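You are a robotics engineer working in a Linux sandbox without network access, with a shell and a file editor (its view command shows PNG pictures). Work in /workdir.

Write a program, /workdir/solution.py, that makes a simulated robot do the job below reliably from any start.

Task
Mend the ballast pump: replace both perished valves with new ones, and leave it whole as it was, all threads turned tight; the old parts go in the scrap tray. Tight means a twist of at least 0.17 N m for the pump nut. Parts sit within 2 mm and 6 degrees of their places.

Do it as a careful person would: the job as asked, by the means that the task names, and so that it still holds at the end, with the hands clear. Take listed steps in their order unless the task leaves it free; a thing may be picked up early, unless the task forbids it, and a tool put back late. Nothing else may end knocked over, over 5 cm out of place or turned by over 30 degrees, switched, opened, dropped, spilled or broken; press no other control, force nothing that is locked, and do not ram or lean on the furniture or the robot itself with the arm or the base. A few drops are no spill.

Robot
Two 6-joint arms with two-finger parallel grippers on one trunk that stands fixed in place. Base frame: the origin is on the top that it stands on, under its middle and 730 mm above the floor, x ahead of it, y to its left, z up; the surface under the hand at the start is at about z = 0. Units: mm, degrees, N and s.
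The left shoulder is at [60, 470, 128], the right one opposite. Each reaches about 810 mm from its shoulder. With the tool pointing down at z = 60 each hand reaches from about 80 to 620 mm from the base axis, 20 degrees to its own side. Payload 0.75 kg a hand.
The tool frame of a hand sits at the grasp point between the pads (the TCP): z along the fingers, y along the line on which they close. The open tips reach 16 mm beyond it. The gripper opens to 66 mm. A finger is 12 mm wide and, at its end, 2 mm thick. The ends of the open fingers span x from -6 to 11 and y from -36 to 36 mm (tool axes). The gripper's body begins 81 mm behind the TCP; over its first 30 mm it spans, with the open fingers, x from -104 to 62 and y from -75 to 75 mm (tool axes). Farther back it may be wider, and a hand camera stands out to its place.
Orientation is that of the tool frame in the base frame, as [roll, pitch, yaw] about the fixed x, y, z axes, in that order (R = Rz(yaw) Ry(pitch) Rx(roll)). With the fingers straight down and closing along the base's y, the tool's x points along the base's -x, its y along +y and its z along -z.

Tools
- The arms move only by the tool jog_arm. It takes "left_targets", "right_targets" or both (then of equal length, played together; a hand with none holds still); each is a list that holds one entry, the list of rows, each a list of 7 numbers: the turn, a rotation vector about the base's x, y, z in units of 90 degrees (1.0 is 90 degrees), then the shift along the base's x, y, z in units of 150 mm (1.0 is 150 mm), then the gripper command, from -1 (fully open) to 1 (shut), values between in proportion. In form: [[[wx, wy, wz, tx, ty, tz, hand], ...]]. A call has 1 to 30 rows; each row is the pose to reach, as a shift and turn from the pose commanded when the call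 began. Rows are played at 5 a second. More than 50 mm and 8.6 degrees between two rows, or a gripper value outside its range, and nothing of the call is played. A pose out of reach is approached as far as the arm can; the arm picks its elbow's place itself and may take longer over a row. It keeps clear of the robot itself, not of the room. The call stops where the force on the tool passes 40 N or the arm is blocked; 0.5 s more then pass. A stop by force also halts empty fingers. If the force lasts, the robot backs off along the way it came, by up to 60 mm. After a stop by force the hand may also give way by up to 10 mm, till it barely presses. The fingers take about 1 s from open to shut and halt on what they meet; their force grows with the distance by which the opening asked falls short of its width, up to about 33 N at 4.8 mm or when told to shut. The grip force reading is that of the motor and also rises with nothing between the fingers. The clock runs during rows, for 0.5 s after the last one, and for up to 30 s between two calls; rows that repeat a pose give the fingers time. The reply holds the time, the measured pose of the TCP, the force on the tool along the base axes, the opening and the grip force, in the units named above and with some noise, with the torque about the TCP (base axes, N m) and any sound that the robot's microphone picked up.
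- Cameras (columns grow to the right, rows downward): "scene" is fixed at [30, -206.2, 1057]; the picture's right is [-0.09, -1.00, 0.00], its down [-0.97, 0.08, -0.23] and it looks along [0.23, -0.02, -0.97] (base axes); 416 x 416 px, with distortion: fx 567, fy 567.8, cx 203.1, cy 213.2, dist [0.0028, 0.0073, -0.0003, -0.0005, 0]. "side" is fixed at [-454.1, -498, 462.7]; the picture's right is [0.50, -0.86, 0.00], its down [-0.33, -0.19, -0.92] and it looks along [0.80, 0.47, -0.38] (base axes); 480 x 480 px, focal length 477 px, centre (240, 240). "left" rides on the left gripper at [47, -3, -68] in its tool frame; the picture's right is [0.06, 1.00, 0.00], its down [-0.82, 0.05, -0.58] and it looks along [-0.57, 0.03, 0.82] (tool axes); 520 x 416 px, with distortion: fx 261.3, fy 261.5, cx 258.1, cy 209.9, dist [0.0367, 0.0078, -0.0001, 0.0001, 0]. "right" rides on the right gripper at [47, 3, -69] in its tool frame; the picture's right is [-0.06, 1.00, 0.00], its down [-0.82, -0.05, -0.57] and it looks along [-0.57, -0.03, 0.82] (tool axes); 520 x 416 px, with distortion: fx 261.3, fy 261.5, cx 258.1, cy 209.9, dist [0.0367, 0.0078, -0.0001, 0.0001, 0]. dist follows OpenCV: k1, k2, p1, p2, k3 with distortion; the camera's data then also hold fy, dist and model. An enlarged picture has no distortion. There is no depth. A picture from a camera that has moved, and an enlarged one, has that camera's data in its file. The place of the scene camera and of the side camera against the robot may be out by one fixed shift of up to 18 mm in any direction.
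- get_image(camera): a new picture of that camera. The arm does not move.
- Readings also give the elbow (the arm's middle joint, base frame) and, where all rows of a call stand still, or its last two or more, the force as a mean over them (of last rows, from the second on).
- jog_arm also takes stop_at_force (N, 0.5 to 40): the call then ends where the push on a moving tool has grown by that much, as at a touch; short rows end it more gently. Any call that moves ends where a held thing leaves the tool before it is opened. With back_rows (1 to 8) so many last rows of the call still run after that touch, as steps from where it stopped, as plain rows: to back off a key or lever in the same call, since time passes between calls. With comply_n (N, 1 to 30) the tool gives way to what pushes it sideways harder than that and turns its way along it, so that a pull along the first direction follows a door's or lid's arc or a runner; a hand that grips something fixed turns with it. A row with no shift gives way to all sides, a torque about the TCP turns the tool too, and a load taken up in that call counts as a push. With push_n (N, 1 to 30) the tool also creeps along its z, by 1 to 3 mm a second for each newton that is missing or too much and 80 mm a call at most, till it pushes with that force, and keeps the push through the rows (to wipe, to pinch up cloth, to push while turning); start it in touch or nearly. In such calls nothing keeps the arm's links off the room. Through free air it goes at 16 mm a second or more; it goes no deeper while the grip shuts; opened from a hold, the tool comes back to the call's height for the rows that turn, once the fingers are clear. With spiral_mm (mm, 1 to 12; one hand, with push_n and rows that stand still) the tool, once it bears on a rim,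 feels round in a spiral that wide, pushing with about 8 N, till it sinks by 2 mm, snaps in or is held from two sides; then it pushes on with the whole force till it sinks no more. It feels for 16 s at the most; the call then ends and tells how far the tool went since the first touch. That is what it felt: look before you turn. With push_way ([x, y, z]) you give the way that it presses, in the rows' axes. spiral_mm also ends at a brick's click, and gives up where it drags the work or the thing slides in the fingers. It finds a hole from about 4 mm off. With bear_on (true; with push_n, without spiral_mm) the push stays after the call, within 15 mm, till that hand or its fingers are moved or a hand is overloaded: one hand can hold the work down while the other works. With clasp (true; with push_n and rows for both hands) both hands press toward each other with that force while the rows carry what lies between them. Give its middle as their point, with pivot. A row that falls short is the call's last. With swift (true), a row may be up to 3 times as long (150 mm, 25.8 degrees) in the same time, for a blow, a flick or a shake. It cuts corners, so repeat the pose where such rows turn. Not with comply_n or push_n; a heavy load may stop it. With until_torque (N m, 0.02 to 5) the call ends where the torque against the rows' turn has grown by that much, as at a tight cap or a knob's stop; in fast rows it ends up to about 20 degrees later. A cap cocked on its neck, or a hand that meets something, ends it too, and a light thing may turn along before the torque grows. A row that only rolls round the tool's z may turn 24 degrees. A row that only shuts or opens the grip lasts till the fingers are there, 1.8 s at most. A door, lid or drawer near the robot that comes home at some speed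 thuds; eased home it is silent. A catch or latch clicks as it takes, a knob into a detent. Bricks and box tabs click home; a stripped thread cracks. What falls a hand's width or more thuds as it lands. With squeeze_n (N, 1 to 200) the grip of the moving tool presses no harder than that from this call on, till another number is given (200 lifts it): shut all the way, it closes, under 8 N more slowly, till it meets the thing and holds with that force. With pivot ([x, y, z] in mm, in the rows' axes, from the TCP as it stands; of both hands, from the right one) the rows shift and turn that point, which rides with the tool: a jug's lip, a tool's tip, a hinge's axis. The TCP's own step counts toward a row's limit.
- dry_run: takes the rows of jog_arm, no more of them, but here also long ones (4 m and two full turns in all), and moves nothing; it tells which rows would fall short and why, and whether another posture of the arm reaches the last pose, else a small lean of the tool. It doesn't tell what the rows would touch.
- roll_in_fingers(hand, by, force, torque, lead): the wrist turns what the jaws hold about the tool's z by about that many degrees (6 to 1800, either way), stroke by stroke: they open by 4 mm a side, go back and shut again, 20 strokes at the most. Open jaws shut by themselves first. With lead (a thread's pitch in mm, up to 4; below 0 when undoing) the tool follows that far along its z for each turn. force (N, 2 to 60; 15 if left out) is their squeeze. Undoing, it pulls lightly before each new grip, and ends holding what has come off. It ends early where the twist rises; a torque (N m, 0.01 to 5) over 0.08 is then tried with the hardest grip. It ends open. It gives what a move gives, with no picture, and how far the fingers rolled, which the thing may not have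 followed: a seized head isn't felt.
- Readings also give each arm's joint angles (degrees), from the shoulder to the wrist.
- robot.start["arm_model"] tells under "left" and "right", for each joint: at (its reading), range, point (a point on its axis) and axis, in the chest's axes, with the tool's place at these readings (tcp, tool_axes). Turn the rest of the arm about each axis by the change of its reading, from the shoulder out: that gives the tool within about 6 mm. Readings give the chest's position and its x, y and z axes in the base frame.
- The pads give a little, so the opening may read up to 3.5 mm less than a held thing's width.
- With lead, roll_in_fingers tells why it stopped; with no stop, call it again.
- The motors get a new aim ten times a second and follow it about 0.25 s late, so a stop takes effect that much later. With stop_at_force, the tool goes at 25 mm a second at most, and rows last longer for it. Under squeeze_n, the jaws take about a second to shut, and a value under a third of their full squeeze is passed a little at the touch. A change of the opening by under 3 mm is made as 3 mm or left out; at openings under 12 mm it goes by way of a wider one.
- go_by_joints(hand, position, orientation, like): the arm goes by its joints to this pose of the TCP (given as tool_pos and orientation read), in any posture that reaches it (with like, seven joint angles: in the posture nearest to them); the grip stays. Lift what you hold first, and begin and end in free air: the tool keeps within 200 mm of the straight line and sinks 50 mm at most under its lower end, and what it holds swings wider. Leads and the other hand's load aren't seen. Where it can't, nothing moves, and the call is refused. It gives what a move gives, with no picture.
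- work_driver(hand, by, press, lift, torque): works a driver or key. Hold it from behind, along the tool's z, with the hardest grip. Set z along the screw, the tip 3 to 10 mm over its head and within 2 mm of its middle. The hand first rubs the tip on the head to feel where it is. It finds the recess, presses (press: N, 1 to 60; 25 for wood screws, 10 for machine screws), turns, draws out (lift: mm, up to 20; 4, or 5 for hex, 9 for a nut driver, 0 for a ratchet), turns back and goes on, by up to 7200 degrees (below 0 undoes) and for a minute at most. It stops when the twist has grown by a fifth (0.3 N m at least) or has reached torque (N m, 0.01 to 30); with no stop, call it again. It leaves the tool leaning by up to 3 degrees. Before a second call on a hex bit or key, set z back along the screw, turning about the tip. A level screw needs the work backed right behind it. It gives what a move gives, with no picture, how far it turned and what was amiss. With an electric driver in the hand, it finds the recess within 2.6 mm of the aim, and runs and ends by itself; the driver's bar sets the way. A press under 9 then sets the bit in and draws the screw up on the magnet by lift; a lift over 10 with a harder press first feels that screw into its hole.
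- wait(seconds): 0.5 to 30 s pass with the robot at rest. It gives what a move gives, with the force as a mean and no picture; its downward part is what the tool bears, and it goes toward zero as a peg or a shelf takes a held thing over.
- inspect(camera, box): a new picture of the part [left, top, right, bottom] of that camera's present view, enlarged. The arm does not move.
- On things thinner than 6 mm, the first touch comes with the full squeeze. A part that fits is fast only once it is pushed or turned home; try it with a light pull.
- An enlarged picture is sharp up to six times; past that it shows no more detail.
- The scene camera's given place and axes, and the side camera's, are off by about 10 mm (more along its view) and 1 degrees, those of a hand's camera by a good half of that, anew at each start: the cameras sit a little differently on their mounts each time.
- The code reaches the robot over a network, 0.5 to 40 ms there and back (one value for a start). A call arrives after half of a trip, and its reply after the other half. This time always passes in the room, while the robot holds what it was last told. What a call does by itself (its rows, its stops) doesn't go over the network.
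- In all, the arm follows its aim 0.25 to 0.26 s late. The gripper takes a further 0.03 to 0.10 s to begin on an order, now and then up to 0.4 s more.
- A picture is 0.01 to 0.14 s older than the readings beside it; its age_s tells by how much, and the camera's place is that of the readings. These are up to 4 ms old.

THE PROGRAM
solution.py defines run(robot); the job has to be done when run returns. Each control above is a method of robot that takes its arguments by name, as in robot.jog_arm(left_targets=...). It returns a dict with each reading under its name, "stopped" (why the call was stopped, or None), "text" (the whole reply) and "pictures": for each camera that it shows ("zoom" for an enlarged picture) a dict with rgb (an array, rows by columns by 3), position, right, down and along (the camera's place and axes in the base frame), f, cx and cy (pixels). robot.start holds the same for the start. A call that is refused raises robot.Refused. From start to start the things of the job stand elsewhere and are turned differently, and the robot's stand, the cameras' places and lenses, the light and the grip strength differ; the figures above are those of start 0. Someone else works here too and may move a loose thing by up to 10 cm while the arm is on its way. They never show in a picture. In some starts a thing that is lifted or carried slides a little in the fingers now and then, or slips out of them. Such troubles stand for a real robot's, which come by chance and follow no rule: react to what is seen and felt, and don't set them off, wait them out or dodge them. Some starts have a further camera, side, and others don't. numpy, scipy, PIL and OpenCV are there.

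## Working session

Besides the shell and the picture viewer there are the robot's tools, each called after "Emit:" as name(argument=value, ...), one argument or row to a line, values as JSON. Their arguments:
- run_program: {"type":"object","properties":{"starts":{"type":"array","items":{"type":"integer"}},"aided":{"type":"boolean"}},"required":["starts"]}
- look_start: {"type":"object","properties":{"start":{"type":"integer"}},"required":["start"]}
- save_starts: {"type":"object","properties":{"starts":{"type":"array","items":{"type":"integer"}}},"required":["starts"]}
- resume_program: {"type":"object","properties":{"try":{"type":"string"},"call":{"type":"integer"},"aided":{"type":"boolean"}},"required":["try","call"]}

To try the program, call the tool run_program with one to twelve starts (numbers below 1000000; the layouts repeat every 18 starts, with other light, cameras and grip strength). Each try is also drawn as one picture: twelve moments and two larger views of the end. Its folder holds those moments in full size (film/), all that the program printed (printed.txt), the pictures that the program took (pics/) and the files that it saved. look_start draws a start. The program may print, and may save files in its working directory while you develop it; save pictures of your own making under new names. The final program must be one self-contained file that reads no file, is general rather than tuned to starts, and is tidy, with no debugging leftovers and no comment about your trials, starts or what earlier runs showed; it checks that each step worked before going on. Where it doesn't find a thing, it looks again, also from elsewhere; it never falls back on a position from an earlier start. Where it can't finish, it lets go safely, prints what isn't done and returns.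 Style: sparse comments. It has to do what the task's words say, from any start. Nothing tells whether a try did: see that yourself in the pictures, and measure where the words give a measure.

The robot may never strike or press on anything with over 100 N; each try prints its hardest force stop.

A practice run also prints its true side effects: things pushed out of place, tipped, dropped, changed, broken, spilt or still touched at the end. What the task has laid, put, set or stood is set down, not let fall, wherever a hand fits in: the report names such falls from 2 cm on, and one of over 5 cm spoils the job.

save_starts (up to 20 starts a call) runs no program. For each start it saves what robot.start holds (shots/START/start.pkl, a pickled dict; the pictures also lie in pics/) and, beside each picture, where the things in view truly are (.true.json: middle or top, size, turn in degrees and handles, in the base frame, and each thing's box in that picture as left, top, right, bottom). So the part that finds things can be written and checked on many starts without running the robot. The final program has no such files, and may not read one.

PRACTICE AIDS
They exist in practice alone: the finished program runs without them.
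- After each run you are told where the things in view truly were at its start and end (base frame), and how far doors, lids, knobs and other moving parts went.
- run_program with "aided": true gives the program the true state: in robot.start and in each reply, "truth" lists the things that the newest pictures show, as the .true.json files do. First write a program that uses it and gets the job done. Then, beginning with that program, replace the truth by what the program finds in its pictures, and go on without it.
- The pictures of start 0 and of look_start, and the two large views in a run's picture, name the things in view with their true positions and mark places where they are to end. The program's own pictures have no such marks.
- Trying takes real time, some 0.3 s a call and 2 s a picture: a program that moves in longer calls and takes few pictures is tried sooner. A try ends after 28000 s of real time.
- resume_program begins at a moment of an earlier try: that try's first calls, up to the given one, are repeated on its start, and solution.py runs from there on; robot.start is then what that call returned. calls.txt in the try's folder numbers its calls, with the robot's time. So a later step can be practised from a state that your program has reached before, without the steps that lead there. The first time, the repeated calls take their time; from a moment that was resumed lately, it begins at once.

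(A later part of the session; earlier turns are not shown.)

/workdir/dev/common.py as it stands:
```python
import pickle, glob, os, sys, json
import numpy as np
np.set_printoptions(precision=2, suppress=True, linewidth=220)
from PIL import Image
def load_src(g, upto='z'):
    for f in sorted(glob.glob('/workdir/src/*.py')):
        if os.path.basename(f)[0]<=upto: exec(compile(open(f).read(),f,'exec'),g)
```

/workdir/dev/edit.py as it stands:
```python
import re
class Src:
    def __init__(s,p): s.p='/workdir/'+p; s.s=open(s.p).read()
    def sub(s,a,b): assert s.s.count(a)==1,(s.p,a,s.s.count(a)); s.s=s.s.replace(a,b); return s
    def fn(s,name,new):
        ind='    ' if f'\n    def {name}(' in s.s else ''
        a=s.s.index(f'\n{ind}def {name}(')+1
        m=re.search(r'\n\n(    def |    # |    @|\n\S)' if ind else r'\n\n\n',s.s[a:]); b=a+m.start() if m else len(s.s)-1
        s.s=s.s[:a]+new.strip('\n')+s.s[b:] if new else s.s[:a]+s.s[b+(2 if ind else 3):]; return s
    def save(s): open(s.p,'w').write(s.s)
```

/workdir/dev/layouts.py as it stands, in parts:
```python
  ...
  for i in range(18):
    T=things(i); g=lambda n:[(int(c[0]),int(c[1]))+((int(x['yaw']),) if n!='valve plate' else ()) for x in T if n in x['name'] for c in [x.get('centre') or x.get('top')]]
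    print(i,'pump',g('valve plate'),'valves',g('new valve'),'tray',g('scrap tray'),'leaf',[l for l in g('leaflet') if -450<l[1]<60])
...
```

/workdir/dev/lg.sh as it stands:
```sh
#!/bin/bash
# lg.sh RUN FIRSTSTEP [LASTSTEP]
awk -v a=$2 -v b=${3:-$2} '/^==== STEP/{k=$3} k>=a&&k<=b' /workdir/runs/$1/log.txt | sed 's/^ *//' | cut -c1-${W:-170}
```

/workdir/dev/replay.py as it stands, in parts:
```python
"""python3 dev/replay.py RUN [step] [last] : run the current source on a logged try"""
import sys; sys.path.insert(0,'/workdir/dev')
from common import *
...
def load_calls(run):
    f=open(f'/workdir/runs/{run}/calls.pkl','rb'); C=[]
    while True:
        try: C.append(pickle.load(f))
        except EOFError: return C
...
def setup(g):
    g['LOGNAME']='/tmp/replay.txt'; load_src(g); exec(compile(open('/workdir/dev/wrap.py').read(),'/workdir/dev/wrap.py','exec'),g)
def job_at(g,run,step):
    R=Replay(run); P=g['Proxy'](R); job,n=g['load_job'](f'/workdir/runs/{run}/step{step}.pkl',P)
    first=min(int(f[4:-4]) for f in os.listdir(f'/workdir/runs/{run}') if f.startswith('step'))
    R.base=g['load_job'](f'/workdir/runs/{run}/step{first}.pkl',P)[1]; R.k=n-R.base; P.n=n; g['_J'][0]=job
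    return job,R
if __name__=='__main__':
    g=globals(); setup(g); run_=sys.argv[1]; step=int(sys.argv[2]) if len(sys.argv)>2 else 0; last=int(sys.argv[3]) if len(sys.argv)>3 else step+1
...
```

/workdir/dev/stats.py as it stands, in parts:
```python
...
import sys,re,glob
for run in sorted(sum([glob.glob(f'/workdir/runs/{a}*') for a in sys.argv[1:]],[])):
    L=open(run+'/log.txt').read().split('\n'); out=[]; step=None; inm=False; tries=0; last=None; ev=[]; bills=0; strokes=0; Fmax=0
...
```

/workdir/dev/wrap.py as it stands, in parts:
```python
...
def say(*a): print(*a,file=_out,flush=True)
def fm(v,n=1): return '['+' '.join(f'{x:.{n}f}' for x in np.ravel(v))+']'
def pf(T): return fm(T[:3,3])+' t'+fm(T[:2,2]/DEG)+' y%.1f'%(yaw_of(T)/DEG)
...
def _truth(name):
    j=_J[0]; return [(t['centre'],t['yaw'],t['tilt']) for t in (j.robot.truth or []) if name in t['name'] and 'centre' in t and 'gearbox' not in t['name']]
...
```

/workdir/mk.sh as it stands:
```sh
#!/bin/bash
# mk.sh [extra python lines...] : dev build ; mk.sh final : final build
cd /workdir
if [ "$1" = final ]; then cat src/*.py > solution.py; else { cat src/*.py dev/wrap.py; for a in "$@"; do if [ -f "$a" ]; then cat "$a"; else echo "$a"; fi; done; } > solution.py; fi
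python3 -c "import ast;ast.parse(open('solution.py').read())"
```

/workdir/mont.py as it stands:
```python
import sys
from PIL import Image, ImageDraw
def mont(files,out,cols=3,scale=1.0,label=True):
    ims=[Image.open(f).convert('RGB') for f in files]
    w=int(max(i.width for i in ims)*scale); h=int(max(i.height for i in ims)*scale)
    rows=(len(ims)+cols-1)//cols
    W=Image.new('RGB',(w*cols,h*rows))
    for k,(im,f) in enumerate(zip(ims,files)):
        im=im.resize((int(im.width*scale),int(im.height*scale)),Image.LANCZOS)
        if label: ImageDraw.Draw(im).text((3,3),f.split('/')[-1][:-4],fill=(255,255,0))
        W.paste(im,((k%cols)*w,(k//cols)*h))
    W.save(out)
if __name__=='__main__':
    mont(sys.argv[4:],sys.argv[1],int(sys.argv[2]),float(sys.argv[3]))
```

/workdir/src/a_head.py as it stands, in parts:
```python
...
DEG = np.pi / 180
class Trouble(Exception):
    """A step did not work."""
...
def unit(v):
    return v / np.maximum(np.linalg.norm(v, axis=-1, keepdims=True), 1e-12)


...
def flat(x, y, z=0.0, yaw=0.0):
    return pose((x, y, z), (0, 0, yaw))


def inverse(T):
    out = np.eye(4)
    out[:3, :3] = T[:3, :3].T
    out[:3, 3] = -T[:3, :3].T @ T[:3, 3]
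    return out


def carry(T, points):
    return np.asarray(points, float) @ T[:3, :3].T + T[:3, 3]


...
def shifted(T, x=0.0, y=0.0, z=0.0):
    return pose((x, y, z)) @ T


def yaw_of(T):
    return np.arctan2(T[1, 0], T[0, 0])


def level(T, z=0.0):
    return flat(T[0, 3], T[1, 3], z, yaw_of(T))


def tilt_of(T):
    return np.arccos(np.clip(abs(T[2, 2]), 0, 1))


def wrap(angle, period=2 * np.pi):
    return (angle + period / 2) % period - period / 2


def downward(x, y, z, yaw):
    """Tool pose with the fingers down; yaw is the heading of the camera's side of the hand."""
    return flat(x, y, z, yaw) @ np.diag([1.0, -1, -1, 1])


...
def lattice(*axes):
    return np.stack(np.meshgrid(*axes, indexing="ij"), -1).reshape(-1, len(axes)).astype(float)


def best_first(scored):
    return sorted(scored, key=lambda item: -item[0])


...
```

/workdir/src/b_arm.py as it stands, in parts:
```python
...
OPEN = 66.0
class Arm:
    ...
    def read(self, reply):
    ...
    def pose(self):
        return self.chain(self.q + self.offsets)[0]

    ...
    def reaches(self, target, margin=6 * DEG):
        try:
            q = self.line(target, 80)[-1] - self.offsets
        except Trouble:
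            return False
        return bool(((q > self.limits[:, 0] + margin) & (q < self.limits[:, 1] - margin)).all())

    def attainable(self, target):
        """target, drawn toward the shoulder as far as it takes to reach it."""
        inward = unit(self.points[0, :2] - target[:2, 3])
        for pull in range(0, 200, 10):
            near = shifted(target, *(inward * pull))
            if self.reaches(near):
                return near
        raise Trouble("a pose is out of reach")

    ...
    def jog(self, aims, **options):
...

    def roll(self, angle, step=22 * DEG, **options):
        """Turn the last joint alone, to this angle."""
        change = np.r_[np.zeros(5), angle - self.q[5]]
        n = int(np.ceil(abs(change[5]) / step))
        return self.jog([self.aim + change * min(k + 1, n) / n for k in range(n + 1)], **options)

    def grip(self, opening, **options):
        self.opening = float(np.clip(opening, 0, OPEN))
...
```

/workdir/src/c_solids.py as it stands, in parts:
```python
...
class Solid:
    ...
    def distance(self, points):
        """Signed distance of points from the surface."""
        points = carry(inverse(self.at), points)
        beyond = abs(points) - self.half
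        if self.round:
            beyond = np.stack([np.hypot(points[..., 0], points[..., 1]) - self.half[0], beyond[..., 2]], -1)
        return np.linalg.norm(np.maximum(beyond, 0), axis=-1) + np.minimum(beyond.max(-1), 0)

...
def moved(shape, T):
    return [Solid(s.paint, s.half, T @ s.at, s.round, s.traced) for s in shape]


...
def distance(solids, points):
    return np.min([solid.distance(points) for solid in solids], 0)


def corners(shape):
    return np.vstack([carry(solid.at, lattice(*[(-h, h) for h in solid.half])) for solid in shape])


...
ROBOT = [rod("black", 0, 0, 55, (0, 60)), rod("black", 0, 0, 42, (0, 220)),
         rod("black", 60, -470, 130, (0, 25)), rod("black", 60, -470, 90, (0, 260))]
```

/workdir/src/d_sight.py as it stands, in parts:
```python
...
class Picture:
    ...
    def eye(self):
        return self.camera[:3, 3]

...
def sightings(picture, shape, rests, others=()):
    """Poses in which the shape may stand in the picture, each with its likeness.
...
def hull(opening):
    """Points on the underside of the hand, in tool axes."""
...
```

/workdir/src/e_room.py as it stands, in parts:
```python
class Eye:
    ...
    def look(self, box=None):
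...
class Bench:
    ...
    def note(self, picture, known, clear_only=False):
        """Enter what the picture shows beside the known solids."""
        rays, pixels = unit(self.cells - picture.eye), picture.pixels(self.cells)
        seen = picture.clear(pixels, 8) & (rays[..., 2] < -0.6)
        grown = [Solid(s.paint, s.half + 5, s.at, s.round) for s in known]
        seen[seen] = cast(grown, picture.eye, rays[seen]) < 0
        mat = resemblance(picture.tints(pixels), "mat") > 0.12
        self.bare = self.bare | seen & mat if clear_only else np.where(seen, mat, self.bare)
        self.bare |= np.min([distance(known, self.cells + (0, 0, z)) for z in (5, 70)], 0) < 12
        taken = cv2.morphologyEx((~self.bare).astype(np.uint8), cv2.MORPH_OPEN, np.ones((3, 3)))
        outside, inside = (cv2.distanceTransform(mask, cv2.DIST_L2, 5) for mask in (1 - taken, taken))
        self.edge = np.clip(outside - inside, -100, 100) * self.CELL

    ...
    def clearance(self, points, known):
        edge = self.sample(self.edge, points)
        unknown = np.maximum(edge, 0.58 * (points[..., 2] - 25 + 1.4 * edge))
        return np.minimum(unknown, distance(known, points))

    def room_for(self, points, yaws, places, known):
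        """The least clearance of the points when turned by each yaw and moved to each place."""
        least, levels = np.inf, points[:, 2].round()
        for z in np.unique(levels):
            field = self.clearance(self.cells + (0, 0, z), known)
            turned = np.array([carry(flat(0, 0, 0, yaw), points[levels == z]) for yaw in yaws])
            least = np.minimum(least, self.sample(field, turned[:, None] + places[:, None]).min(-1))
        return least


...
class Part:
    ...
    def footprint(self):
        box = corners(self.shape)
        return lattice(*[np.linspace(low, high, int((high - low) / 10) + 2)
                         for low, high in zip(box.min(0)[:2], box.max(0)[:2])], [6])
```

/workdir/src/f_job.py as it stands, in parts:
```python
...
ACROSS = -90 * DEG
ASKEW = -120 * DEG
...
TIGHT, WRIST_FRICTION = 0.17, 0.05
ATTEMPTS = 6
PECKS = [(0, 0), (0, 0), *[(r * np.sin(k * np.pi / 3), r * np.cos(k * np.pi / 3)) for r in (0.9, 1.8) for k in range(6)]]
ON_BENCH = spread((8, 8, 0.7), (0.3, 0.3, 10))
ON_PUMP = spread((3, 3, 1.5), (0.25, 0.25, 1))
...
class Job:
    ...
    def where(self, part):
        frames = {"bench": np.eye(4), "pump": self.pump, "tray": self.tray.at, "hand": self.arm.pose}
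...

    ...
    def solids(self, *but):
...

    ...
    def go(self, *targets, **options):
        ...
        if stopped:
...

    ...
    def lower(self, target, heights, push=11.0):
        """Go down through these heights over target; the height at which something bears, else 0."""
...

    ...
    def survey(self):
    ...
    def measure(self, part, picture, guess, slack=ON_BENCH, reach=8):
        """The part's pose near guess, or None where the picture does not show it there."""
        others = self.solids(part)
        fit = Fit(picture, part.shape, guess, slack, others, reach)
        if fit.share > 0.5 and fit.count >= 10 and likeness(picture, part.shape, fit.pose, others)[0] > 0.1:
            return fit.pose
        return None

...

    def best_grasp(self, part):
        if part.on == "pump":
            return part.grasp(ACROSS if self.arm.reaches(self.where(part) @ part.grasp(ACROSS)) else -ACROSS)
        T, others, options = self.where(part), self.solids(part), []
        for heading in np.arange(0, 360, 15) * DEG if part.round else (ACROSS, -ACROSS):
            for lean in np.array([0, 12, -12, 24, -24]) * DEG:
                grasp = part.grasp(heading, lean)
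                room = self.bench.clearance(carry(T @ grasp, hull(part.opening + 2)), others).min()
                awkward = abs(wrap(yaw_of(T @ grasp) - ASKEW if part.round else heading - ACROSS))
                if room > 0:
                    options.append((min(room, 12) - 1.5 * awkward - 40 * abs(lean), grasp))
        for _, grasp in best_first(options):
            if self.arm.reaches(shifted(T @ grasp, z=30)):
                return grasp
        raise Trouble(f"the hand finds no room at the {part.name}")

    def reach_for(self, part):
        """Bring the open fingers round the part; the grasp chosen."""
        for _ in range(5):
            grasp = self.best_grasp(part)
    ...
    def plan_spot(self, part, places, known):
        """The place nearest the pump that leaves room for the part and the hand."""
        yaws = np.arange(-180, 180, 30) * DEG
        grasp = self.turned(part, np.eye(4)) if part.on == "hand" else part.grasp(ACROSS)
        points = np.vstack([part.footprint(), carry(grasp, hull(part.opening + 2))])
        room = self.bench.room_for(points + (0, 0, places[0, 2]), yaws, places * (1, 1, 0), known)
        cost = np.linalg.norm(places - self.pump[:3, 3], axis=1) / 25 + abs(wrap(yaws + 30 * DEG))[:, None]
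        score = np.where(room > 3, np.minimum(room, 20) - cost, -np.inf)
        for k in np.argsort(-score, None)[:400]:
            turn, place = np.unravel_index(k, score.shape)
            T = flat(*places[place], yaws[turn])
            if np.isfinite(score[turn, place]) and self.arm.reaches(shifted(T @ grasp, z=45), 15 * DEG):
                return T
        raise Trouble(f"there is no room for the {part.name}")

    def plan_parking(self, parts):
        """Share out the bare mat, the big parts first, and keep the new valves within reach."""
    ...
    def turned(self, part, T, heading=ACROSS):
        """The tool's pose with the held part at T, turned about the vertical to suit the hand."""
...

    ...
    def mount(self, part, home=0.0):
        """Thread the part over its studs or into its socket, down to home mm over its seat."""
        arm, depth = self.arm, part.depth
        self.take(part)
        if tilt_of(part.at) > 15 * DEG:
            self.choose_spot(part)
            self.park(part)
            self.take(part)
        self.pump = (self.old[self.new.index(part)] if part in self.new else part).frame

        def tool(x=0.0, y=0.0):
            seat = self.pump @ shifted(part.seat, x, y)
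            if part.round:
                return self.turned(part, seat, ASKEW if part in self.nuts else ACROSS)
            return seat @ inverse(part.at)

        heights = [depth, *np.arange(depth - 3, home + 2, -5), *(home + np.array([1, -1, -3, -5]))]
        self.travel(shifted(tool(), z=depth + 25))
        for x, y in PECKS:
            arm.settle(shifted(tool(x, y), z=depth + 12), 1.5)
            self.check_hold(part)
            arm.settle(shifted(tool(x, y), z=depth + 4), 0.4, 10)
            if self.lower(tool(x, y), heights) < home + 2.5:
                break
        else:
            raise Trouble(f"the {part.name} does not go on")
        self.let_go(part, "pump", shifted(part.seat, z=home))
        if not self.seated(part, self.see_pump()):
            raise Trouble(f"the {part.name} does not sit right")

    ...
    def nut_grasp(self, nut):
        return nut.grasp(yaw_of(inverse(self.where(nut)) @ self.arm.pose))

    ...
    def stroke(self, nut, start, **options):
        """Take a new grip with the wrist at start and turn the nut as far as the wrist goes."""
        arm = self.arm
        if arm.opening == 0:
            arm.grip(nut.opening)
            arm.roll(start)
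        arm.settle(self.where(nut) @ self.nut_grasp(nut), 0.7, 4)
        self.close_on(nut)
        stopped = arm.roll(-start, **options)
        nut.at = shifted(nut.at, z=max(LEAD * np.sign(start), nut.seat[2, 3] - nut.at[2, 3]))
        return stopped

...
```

View /tmp/m.png

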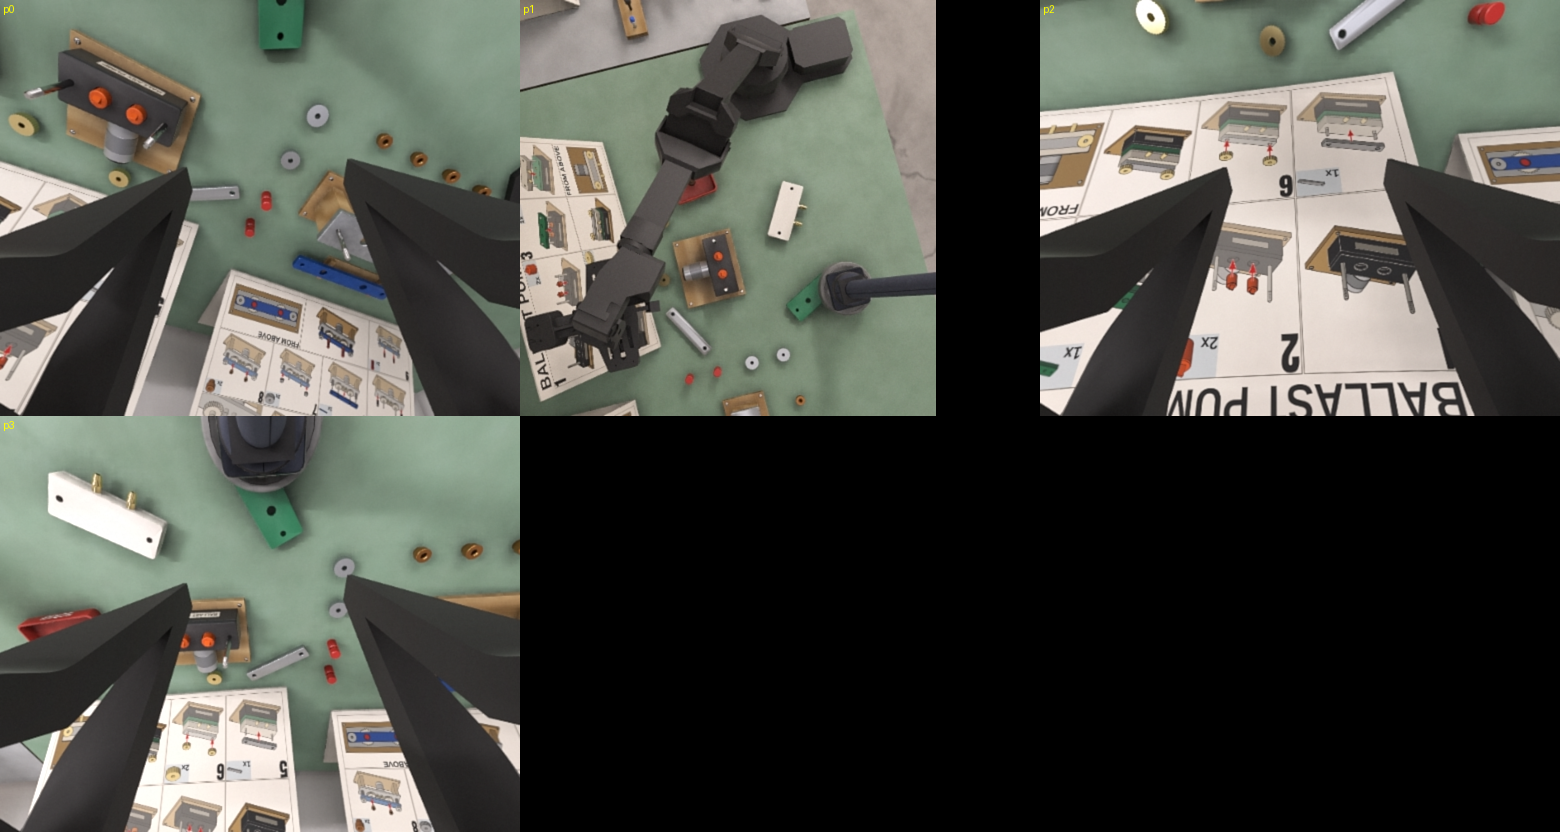

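```bash
cd /workdir && cat > dev/leaflet.py <<'EOF'
"""least distance of the hull to the true leaflet over a run (true frame approximated through the pump)"""
import sys; sys.path.insert(0,'/workdir/dev')
from replay import *
g=globals(); setup(g)
def analyse(run,show=()):
    C=load_calls(run); job,R=job_at(g,run,1); arm=job.arm
    truth=[t for c in C for t in (c[2].get('truth') or [])]
    leaf=[t for t in truth if t['name']=='leaflet' and t['centre'][1]<100]
    if not leaf: return print(run,'no leaflet')
    L=flat(*leaf[0]['centre'][:2],0,(leaf[0]['yaw']+90)*DEG)
    pl=[t for t in truth if t['name']=='valve plate'][0]
    fix=flat(*pl['centre'][:2])@inverse(level(job.pump))
    n=unit(np.array([-265,0,96.5])); out=[]
    for k,c in enumerate(C):
        if c[0]!='jog_arm': continue
        arm.read(c[2]); T=fix@arm.pose; H=hull(arm.width); P=carry(inverse(L)@T,H)
        d=np.maximum((P-[0,0,265])@n,np.maximum(abs(P[:,1])-210,P[:,2]-265)); i=d.argmin(); out.append((d[i],k,H[i],T))
        if k in show: print(k,pf(T),'d %.1f'%d[i],H[i],fm(arm.force))
    d,k,h,T=min(out,key=lambda o:o[0])
    print(run,'least %.0f at #%d'%(d,k),h,pf(T),'moved',np.subtract(leaf[-1]['centre'],leaf[0]['centre']))
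if __name__=='__main__':
    for a in sys.argv[1:]:
        for r in sorted(glob.glob(f'/workdir/runs/{a}*')): analyse(r.split('/')[-1],range(97,108) if r.endswith('017_start8') else ())
EOF
python3 dev/leaflet.py 017 016; cat dev/layouts.py
```

```text
017_start1 least 11 at #452 [-104.  -75.  -81.] [369.8 -146.6 16.6] t[-0.1 0.1] y-120.8 moved [0. 0. 0.]
017_start10 least 6 at #372 [-104.  -75.  -81.] [345.2 -248.6 28.4] t[0.1 0.1] y-179.3 moved [0. 0. 0.]
017_start11 least -27 at #181 [-104.   75.  -81.] [334.1 -99.1 19.3] t[0.2 0.2] y-179.8 moved [0. 0. 0.]
017_start12 least -3 at #586 [-104.  -75.  -81.] [427.5 -206.2 16.1] t[0.0 -0.1] y-120.8 moved [0. 0. 0.]
017_start13 least -7 at #575 [-104.  -75.  -81.] [411.2 -212.2 17.0] t[-0.0 -0.3] y-120.8 moved [0. 0. 0.]
017_start15 least -24 at #203 [-104.  -75.  -81.] [388.4 -25.7 15.7] t[-0.3 -0.7] y-149.6 moved [0. 0. 0.]
017_start2 least -29 at #246 [-104.  -75.  -81.] [396.9 -269.5 16.2] t[0.0 -0.2] y-120.4 moved [3. 0. 0.]
017_start3 least -2 at #782 [-104.  -75.  -81.] [308.0 -211.3 20.2] t[-0.1 0.0] y-123.4 moved [0. 0. 0.]
017_start5 least -48 at #790 [-104.  -75.  -81.] [356.4 -227.1 18.4] t[-0.0 0.2] y-151.6 moved [0. 0. 0.]
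017_start6 least 22 at #649 [ 62. -75. -81.] [388.1 -289.3 17.6] t[-0.0 0.3] y-87.4 moved [0. 0. 0.]
017_start7 least 34 at #710 [-104.  -75.  -81.] [423.2 -197.1 17.3] t[-0.2 -0.2] y-114.9 moved [0. 0. 0.]
97 [335.7 -116.9 40.1] t[-0.3 -0.3] y179.4 d -27.4 [-104.    37.5  -81. ] [0.0 -0.7 2.7]
98 [336.1 -116.5 31.5] t[0.0 -0.0] y179.5 d -30.1 [-104.    37.5  -81. ] [0.3 0.9 2.4]
99 [337.1 -115.9 28.1] t[0.4 0.2] y179.5 d -31.4 [-104.    37.5  -81. ] [-1.2 1.9 6.4]
100 [337.2 -115.4 25.1] t[0.4 0.2] y179.5 d -32.5 [-104.    37.5  -81. ] [-2.1 -0.5 6.7]
101 [336.7 -115.4 23.4] t[0.5 0.4] y179.5 d -32.4 [-104.    37.5  -81. ] [-1.3 1.7 5.7]
102 [336.0 -115.6 22.1] t[0.4 0.2] y179.5 d -32.4 [-104.    37.5  -81. ] [-5.6 -3.5 7.8]
103 [336.5 -115.4 20.8] t[0.5 0.3] y179.6 d -33.1 [-104.    37.5  -81. ] [-1.4 0.6 12.8]
104 [336.7 -115.5 20.9] t[0.7 0.3] y179.6 d -33.0 [-104.    37.5  -81. ] [1.4 2.2 -0.4]
105 [339.1 -115.9 47.6] t[0.2 0.4] y179.2 d -26.9 [-104.    37.5  -81. ] [1.1 1.6 -4.3]
107 [338.0 -116.0 155.6] t[0.0 0.4] y179.3 d 7.3 [-104.   75.  -81.] [0.6 1.0 -4.7]
017_start8 least -50 at #678 [-104.  -75.  -81.] [336.5 -116.5 20.1] t[-0.1 -0.0] y-155.1 moved [3. 1. 0.]
016_start0 least 4 at #284 [-104.  -75.  -81.] [418.4 -139.4 23.8] t[0.1 -0.0] y-121.2 moved [0. 0. 0.]
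016_start14 least -27 at #681 [-104.  -75.  -81.] [312.9 -201.3 19.1] t[0.0 0.1] y-118.5 moved [0. 0. 0.]
016_start4 least -13 at #575 [-104.  -75.  -81.] [346.5 -205.6 21.4] t[-0.2 0.1] y-122.0 moved [0. 0. 0.]
016_start9 least -8 at #721 [-104.  -75.  -81.] [336.7 -23.0 18.1] t[-0.1 0.0] y-151.3 moved [0. 0. 0.]
import json,glob
def things(i):
    out={}
    for f in glob.glob(f'/workdir/shots/{i}/pics/*.true.json'):
        t=json.load(open(f)); t=t.get('things',t)
        for x in t:
            c=x.get('centre') or x.get('top')
            out[(x['name'],tuple(c))]=x
    return list(out.values())
if __name__=='__main__':
  for i in range(18):
    T=things(i); g=lambda n:[(int(c[0]),int(c[1]))+((int(x['yaw']),) if n!='valve plate' else ()) for x in T if n in x['name'] for c in [x.get('centre') or x.get('top')]]
    print(i,'pump',g('valve plate'),'valves',g('new valve'),'tray',g('scrap tray'),'leaf',[l for l in g('leaflet') if -450<l[1]<60])
  print(sorted({x['name'] for i in range(18) for x in things(i)}))
```

```bash
cd /workdir && dev/lg.sh 017_start3 9 | awk '/> check_hold/{c=1} /^fit/&&c{f=$0;c=0} /^= check_hold/{h=$0} /^> lower/{inl=1;next} inl&&/^#/{l=$0; if($0~/F \[[^ ]+ [^ ]+ (1[1-9]|[2-9][0-9])/){print substr(h,30,24), substr(l,1,100); inl=0}}' | tail -14; dev/lg.sh 017_start3 9 | grep -E "^fit.*orange|^= (take|locate)" | head -8 | cut -c1-130;  dev/lg.sh 017_start3 7 | grep -A1 "> close_on" | cut -c1-100;  dev/lg.sh 017_start3 9 | grep -A1 "> close_on" | cut -c1-100; dev/lg.sh 017_start3 0 | tail -1
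```

```text
4.2 0.3 24.9] t[-0.2 -0. #499 737.4s [0.4 20.8 71.2] t[-0.1 0.3] y-89.7 j6 -27.5/-27.1 F [0.6 0.4 13.9] T -0.01 w 14.5 32.5  
4.2 0.2 25.1] t[-0.2 -0. #506 744.7s [2.7 21.6 72.5] t[0.2 0.7] y-89.7 j6 -27.6/-27.3 F [2.1 1.5 11.8] T -0.00 w 14.5 33.0  
4.1 0.3 25.0] t[-0.2 -0. #516 755.5s [0.4 22.9 72.5] t[0.3 0.8] y-90.0 j6 -26.9/-27.1 F [-1.2 -0.6 13.0] T -0.05 w 14.5 33.2 
4.1 0.3 25.1] t[-0.2 -0. #527 767.1s [0.5 20.8 71.1] t[0.0 0.2] y-90.2 j6 -26.9/-27.1 F [-0.6 -0.9 11.2] T -0.01 w 14.5 33.0 
4.1 0.3 25.1] t[-0.2 -0. #539 780.1s [0.1 20.5 65.7] t[0.0 0.1] y-89.8 j6 -27.2/-27.2 F [-1.6 0.1 14.3] T -0.03 w 14.5 33.2  
4.1 0.3 25.1] t[-0.2 -0. #554 796.3s [0.2 20.2 65.7] t[0.1 0.1] y-90.4 j6 -26.5/-26.9 F [0.9 2.0 15.7] T -0.07 w 14.5 33.0  
4.2 0.3 25.0] t[-0.2 -0. #563 805.7s [0.1 20.3 65.7] t[0.3 0.1] y-90.3 j6 -26.5/-26.7 F [-0.1 -0.1 14.5] T -0.01 w 14.5 32.9 
4.1 0.2 25.0] t[-0.2 -0. #575 818.7s [0.0 20.8 70.8] t[-0.0 0.1] y-89.7 j6 -27.3/-27.2 F [-1.1 -5.1 15.6] T -0.01 w 14.5 32.7
4.0 0.2 25.3] t[-0.1 -0. #584 828.3s [-0.1 21.5 71.8] t[0.3 0.1] y-90.0 j6 -26.6/-26.7 F [0.6 -0.6 12.4] T -0.04 w 14.5 32.6 
4.0 0.3 25.3] t[-0.1 -0. #598 843.6s [3.4 23.2 72.5] t[0.2 0.7] y-89.7 j6 -27.6/-27.3 F [1.9 3.0 14.8] T 0.04 w 14.5 33.4  
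3.9 0.2 25.5] t[-0.0 -0. #613 860.5s [0.9 20.5 70.8] t[-0.0 0.2] y-90.1 j6 -27.1/-27.0 F [-4.0 -4.5 15.3] T -0.01 w 14.5 33.7
4.1 0.3 25.1] t[-0.2 -0. #624 872.1s [0.5 19.9 65.5] t[0.2 0.3] y-89.9 j6 -27.1/-27.2 F [-0.8 -0.5 14.5] T 0.04 w 14.5 32.7  
fit #474 orange share 1.00 n 21 d [1.6 0.5 -0.1 -0.1 -0.1 -2.3] at [12.9 -152.7 -0.1] t[-0.1 0.1] y-2.3
= locate new valve bench [12.9 -152.7 -0.1] t[0.0 0.0] y-2.3 True cpu 0.2 [([220.0, -117.0, 50.0], 91.0, 0), ([20.0, -153.0, 12.0]
fit #477 orange share 1.00 n 30 d [0.3 0.3 -0.2 -0.0 -0.1 -1.9] at [13.3 -152.4 -0.2] t[-0.1 0.1] y-4.2
= locate new valve bench [13.3 -152.4 -0.2] t[0.0 0.0] y-4.2 True cpu 0.2 [([220.0, -117.0, 50.0], 91.0, 0), ([20.0, -153.0, 12.0]
= take new valve hand [3.4 -0.0 25.5] t[0.0 0.0] y-150.0  cpu 0.6 
fit #489 orange share 1.00 n 22 d [0.7 0.3 -0.7 -0.1 0.7 0.0] at [213.2 -79.0 69.8] t[0.3 -0.7] y-89.5
fit #489 orange share 1.00 n 21 d [0.7 0.3 -0.6 -0.1 0.2 0.0] at [213.3 -79.0 69.6] t[0.3 -0.2] y-89.5
fit #501 orange share 1.00 n 21 d [0.8 0.3 -0.6 -0.2 0.5 0.0] at [212.5 -79.9 68.2] t[0.1 -0.5] y-89.1
> close_on perished valve
#365 570.9s [-0.2 20.1 61.7] t[0.3 -0.2] y-90.0 j6 -26.7/-26.6 F [-0.3 0.9 9.0] T 0.03 w 14.5 33.4  
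> close_on new valve
#483 715.4s [-196.7 -52.5 27.5] t[-0.2 0.0] y-154.7 j6 66.2/65.9 F [-0.2 1.8 6.9] T -0.01 w 14.2 33.
--
> close_on new valve
#636 885.1s [0.4 16.6 62.7] t[0.2 -0.1] y-110.2 j6 -6.8/-6.9 F [1.3 0.4 6.0] T -0.03 w 14.5 33.2  
--
> close_on new valve
#653 905.4s [0.1 17.5 63.2] t[0.1 0.2] y-97.4 j6 -19.8/-19.5 F [1.4 3.2 -1.0] T -0.04 w 14.5 33.1  
mount [42.2 12.1 -69.7] t[-33.1 -1.8] y93.5 offsets [0.00 0.00 -0.04 2.05 0.73 5.52] pump [211.6 -96.0 0.0] t[0.0 0.0] y0.7
```

```bash
cd /workdir && cat > dev/maps.py <<'EOF'
import sys; sys.path.insert(0,'/workdir/dev')
from replay import *
g=globals(); setup(g)
def draw(run,job,path,spots=False):
    C=load_calls(run); truth=[t for c in C for t in (c[2].get('truth') or [])]
    b=job.bench; im=np.zeros((*b.bare.shape,3),np.uint8); im[b.bare]=(90,150,90); im[b.edge<0]=(60,60,60); im[...,2]+=np.clip(-b.edge*1.9,0,190).astype(np.uint8)
    im=cv2.resize(im,None,fx=2,fy=2,interpolation=cv2.INTER_NEAREST)
    px=lambda P:((P[:,:2]-b.cells[0,0,:2])/b.CELL*2+1)[:,::-1].astype(np.int32)
    leaf=[t for t in truth if t['name']=='leaflet' and t['centre'][1]<100]; pl=[t for t in truth if t['name']=='valve plate'][0]
    fix=level(job.pump)@inverse(flat(*pl['centre'][:2]))
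    if leaf: cv2.polylines(im,[px(carry(fix@flat(*leaf[0]['centre'][:2],0,(leaf[0]['yaw']+90)*DEG),[(-96,-210,0),(96,-210,0),(96,210,0),(-96,210,0)]))],True,(255,255,0))
    for s in job.solids()+[s for p in job.parts if p.spot is not None for s in moved(p.shape,p.spot)]:
        cv2.polylines(im,[cv2.convexHull(px(corners([s])))],True,(255,255,255))
    Image.fromarray(im[::-1,::-1]).save(path)
if __name__=='__main__':
    os.system('rm -f /tmp/map*.png')
    for a in sys.argv[1:]:
        job,R=job_at(g,a,0)
        try: job.survey()
        except Done: print(a,'short')
        try: job.plan_parking([*job.nuts,*job.stack])
        except Trouble as e: print(a,e)
        draw(a,job,f'/tmp/map{a[9:].zfill(2)}.png')
EOF
python3 dev/maps.py 017_start{8,2,5,11,15,3} 016_start{14,9} && python3 mont.py /tmp/m.png 4 1 /tmp/map*.png
```

```text
(no output)
```

View /tmp/m.png

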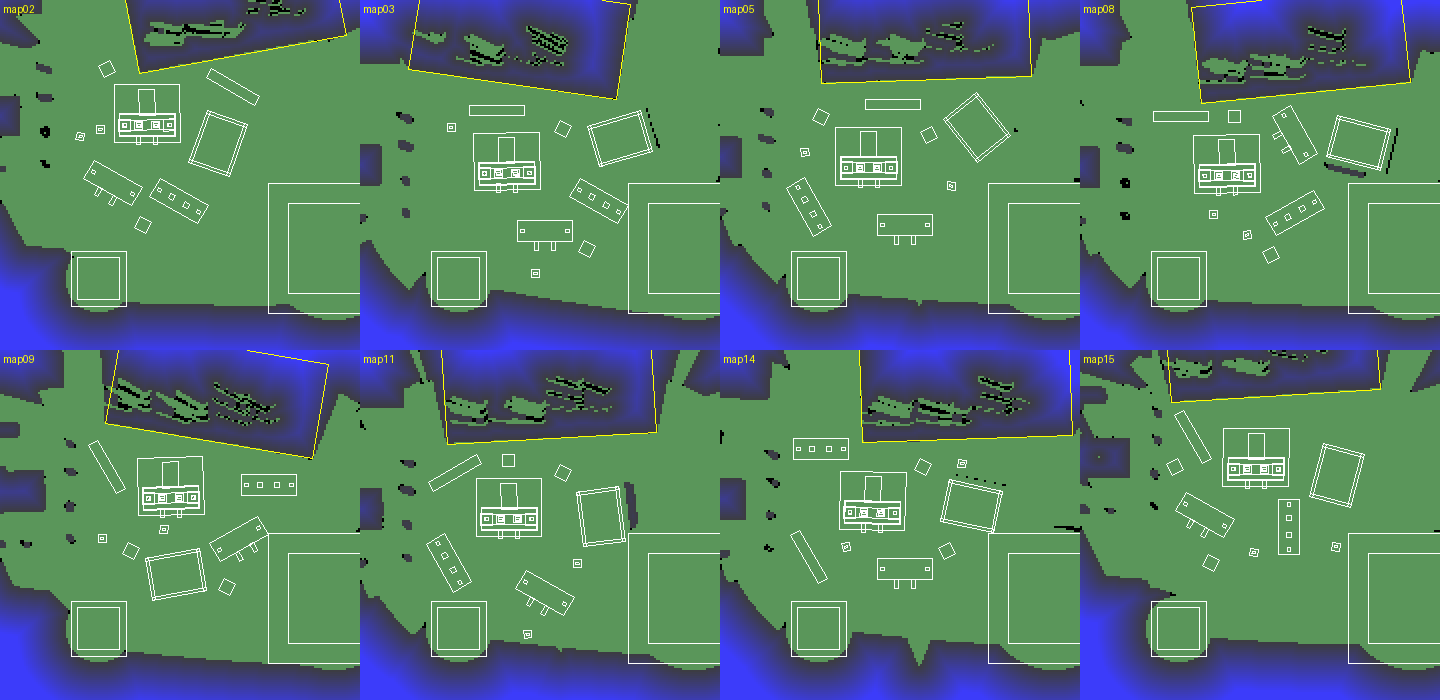

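```bash
cd /workdir && dev/lg.sh 017_start13 12 | grep -E "^#|^fit|TROUB|= (locate|spot_in|find)" | sed -n '9,24p' | cut -c1-150; python3 - <<'EOF'
import sys; sys.path.insert(0,'/workdir/dev')
from edit import Src
Src('src/b_arm.py').fn('roll','''
    def roll(self, angle, step=22 * DEG, **options):
        """Turn the last joint alone, to this angle; the others are told to stay where they are."""
        still, change = self.q - self.sag, np.r_[np.zeros(5), angle - self.q[5]]
        n = int(np.ceil(abs(change[5]) / step))
        return self.jog([still + change * min(k + 1, n) / n for k in range(n + 1)], **options)
''').fn('grip','''
    def grip(self, opening):
        self.opening = float(np.clip(opening, 0, OPEN))
        self.jog([self.q - self.sag] * 3)
''').sub('''            if self.reaches(near):''','''            if self.reaches(near, 10 * DEG):''').save()
Src('src/e_room.py').sub('''        taken = cv2.morphologyEx((~self.bare).astype(np.uint8), cv2.MORPH_OPEN, np.ones((3, 3)))
''','''        wide = cv2.erode(self.bare.astype(np.uint8), np.ones((5, 5)))
        labels = cv2.connectedComponents(wide, connectivity=4)[1]
        main = labels == np.bincount(labels[labels > 0], minlength=2).argmax()
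        bare = self.bare & (cv2.dilate(main.astype(np.uint8), np.ones((7, 7))) > 0)
        taken = cv2.morphologyEx((~bare).astype(np.uint8), cv2.MORPH_OPEN, np.ones((3, 3)))
''').sub('0.58 * (points[..., 2] - 25 + 1.4 * edge)','0.35 * (points[..., 2] - 20 + 2.7 * edge)').fn('grasp','''
    def grasp(self, heading, lean=0.0, along=0.0):
        """The tool's pose on the part, in the part's axes."""
        middle = downward(0, along, self.grip + 5 * abs(np.sin(lean)), heading)
        return middle @ pose(turn=(0, lean, 0)) @ inverse(self.pads)
''').save()
J=Src('src/f_job.py')
J.fn('best_grasp','''
    def best_grasp(self, part):
        """The grasp with the most room for the hand; an upright one in the middle if it will do."""
        T, others, options = self.where(part), self.solids(part), []
        if part.on == "pump":
            return part.grasp(ACROSS if self.arm.reaches(T @ part.grasp(ACROSS)) else -ACROSS)
        headings = np.arange(0, 360, 15) * DEG if part.round else (ACROSS, -ACROSS)
        for heading, lean, along in lattice(headings, np.arange(-36, 37, 12) * DEG, [0] if part.round else OFF_CENTRE):
            grasp = part.grasp(heading, lean, along)
            room = self.bench.clearance(carry(T @ grasp, hull(part.opening + 2)), others).min()
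            awkward = abs(wrap(yaw_of(T @ grasp) - ASKEW if part.round else heading - ACROSS))
            if room > -6:
                options.append((min(room, 12, 3 * room) - 1.5 * awkward - 30 * abs(lean) - abs(along) / 4, grasp))
        for margin in (12 * DEG, 5 * DEG):
            for _, grasp in best_first(options):
                if self.arm.reaches(shifted(T @ grasp, z=30), margin):
                    return grasp
        raise Trouble(f"the hand finds no room at the {part.name}")
''')
J.sub('''        others = self.solids(part)
        found = [(score, T, picture) for picture in pictures for score, T in sightings(picture, part.shape, rests)
                 if score > 0.1 and distance(others, carry(T, [0, 0, 6])) > 4]''','''        others = self.solids(part)[len(ROBOT):]
        found = [(score, T, picture) for picture in pictures for score, T in sightings(picture, part.shape, rests)
                 if score > 0.1 and distance(others, carry(T, [0, 0, 6])) > 4]''')
J.sub('''        grasp = self.turned(part, np.eye(4)) if part.on == "hand" else part.grasp(ACROSS)
        points = np.vstack([part.footprint(), carry(grasp, hull(part.opening + 2))])
''','''        grasp = self.turned(part, np.eye(4)) if part.on == "hand" else part.grasp(ACROSS)
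        hand = hull(part.opening + 2)
        points = np.vstack([part.footprint(), carry(grasp, hand), carry(part.grasp(ACROSS), hand)])
''')
J.sub('''        if tilt_of(part.at) > 15 * DEG:''','''        if tilt_of(part.at) > 15 * DEG or abs((inverse(part.at) @ part.pads)[1, 3]) > 12:''')
J.sub('if self.lower(tool(x, y), heights) < home + 2.5:','if self.lower(tool(x, y), heights) < home + min(4, 0.6 * (depth - home)):')
J.sub('''        return nut.grasp(yaw_of(inverse(self.where(nut)) @ self.arm.pose))''','''        """The grasp for the wrist's present turn, with the fingertips well over the clamp bar."""
        lift = max(3.5 - (nut.at - nut.seat)[2, 3], 0)
        return shifted(nut.grasp(yaw_of(inverse(self.where(nut)) @ self.arm.pose)), z=lift)''')
J.sub('''            arm.grip(nut.opening)
            arm.roll(start)
''','''            arm.grip(nut.opening)
            if arm.roll(start, until_torque=0.3):
                raise Trouble("the open fingers met something")
''')
J.sub('''ATTEMPTS = 6
''','''ATTEMPTS = 6
OFF_CENTRE = (0, -22, 22, -42, 42)
''')
J.save()
s=open('/workdir/src/e_room.py').read()
s=s.replace("least, levels = np.inf, points[:, 2].round()","least, levels = np.inf, np.floor(points[:, 2] / 4) * 4")
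open('/workdir/src/e_room.py','w').write(s)
EOF
time python3 dev/maps.py 017_start{8,2,5,11,15,3,1,6,7,10,12,13} 016_start{14,9,0,4} && python3 mont.py /tmp/m.png 4 0.9 /tmp/map*.png
```

```text
= locate clamp bar bench [407.9 -207.8 -0.9] t[0.0 0.0] y-29.8 True cpu 0.2 [([409.0, -214.0, 5.0], -120.0, 0)]
#572 868.5s [90.3 -111.3 38.1] t[-0.1 0.2] y-120.2 j6 -20.7/-20.5 F [1.2 1.4 2.8] T -0.03 w 35.2 0.0  
#573 870.1s [90.8 -112.5 27.9] t[-0.2 -0.3] y-120.7 j6 -20.0/-20.2 F [1.2 0.6 2.5] T -0.02 w 35.2 0.0  
#574 871.4s [91.2 -112.0 23.5] t[0.0 -0.2] y-120.7 j6 -20.0/-20.4 F [2.4 0.9 3.1] T 0.05 w 35.2 0.1  
#575 872.8s [90.7 -112.4 17.8] t[-0.1 -0.3] y-120.6 j6 -20.0/-20.4 F [0.7 0.2 2.9] T -0.00 w 35.2 0.0  
#576 873.9s [90.8 -112.2 17.5] t[-0.0 -0.2] y-120.4 j6 -20.3/-20.4 F [3.8 2.9 -1.7] T 0.02 w 35.2 0.1  
#577 875.1s [90.7 -112.2 17.6] t[-0.0 -0.2] y-120.3 j6 -20.3/-20.5 F [2.9 1.4 -1.7] T -0.01 w 35.2 0.0  
#578 876.2s [90.6 -110.9 18.0] t[0.0 0.1] y-120.4 j6 -20.3/-20.6 F [4.4 3.0 -1.2] T 0.04 w 35.2 0.1  
#579 877.8s [90.3 -111.1 18.3] t[-0.0 0.1] y-120.4 j6 -20.4/-20.6 F [1.5 1.2 0.1] T 0.04 w 18.9 33.0  
#580 879.3s [89.4 -111.3 25.9] t[-0.5 0.0] y-120.3 j6 -20.6/-20.7 F [-1.0 -0.3 -5.0] T -0.03 w 18.9 33.0  
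#581 881.2s [89.3 -111.3 71.0] t[-1.1 -0.2] y-120.2 j6 -20.7/-20.7 F [-2.0 -2.4 -2.2] T 0.03 w 0.0 24.6  stopped in row 5 (right hand): the held thing
TROUBLE in mount the arm was stopped: stopped in row 5 (right hand): the held thing left the tool; the commanded pose is now the measured one
TROUBLE in put_back the arm was stopped: stopped in row 5 (right hand): the held thing left the tool; the commanded pose is now the measured one
#582 882.8s [89.9 -111.5 71.0] t[-0.9 -0.2] y-120.3 j6 -20.6/-20.8 F [0.9 0.2 0.0] T 0.04 w 35.0 0.0  
#583 885.1s [94.0 -108.9 156.9] t[-0.6 0.2] y-120.2 j6 -20.7/-20.8 F [0.1 0.4 -4.4] T 0.05 w 35.0 0.1  
#584 886.7s [96.0 -106.8 201.3] t[-0.2 0.4] y-120.2 j6 -20.6/-20.7 F [0.3 -0.8 -4.3] T -0.04 w 66.0 0.1  
real	3m49.913s
user	3m38.452s
sys	0m12.427s
```

View /tmp/m.png

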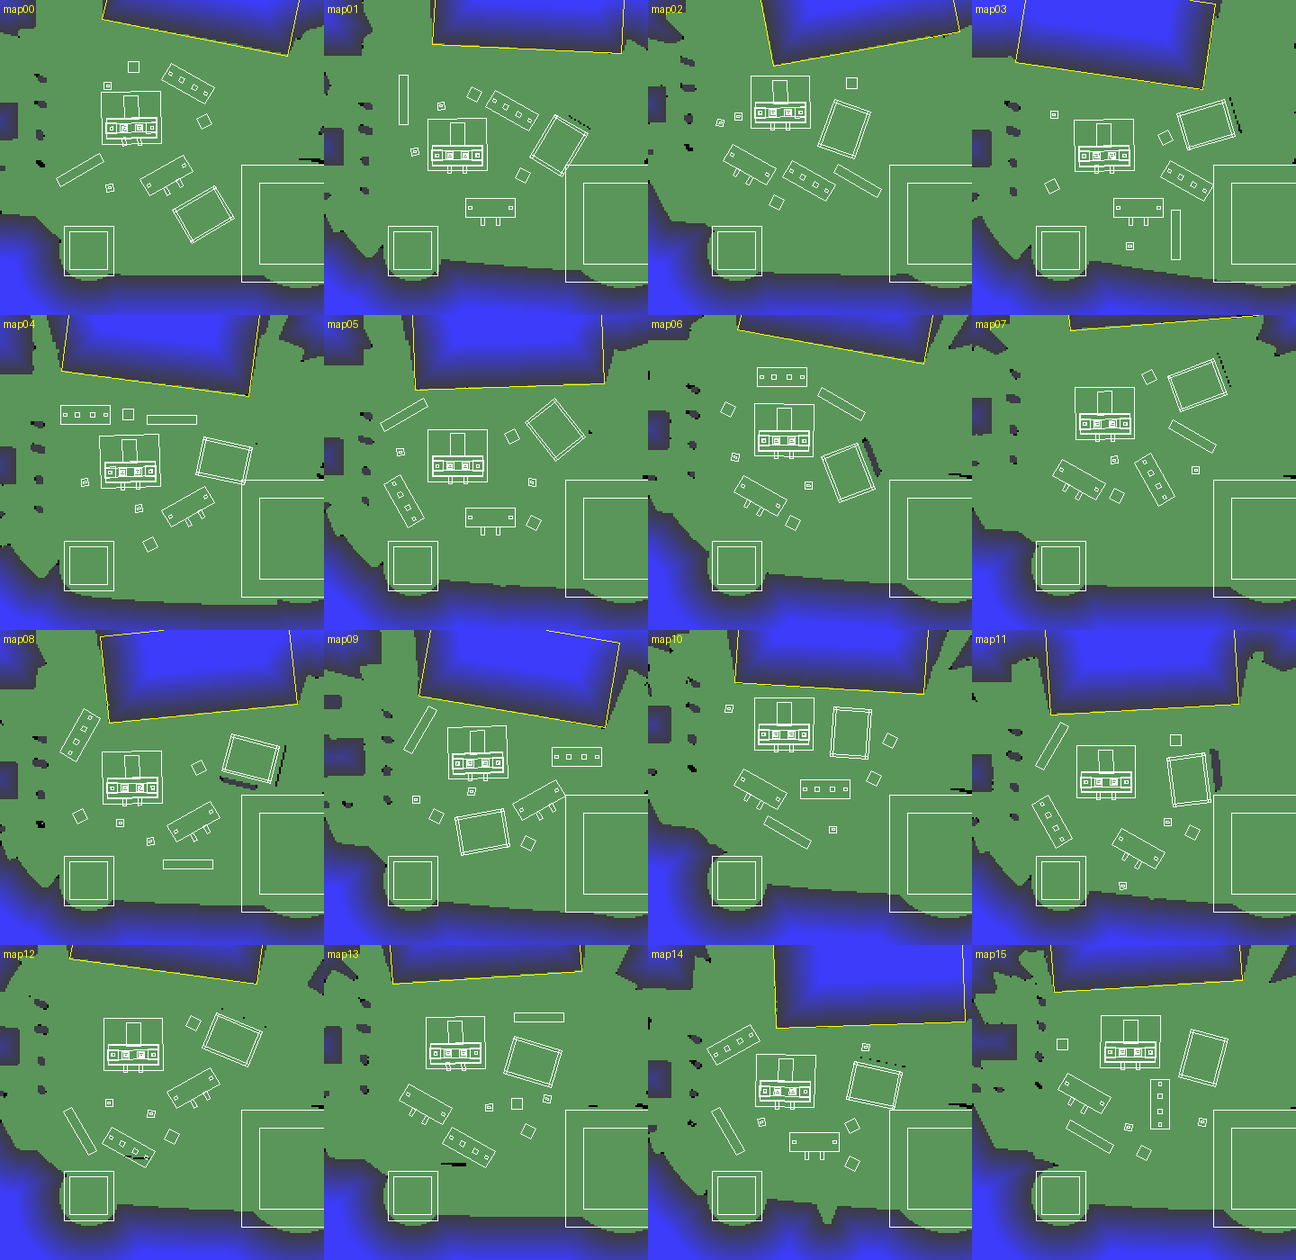

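```bash
cd /workdir && cat > dev/x3.py <<'EOF'
# practice only: let parts go during the lift
import random
_done=set(); _take0=Job.take; _rng=random.Random()
def _take(s,part):
    key=(id(part),part.spot is None)
    if part.on=='hand' or key in _done or not globals().get('DROP',lambda s,p:True)(s,part): return _take0(s,part)
    _done.add(key); go=s.go; z0=[None]; H=_rng.uniform(*globals().get('DROPH',(25,42))); fell=[False]; origin=part.on
    def drop():
        fell[0]=True; s.arm.grip(s.arm.width+4); s.arm.grip(0); s.robot.wait(seconds=1.5); s.eye.look()
        say('SLID dropped',part.name,'from',origin,'%.0f'%(s.arm.pose[2,3]-z0[0]),_truth(part.name))
    def go2(*t,**o):
        if part.on=='hand' and z0[0] is None: z0[0]=s.arm.pose[2,3]
        go(*t,**o)
        if part.on=='hand' and not fell[0] and s.arm.pose[2,3]-z0[0]>H-5: drop()
    s.go=go2
    try: _take0(s,part)
    finally: del s.go
    if not fell[0]: go(shifted(s.arm.pose,z=z0[0]+H-s.arm.pose[2,3]),step=12); drop(); raise Trouble('dropped')
Job.take=_take
EOF
./mk.sh dev/x3.py && echo ok
```

```text
ok
```

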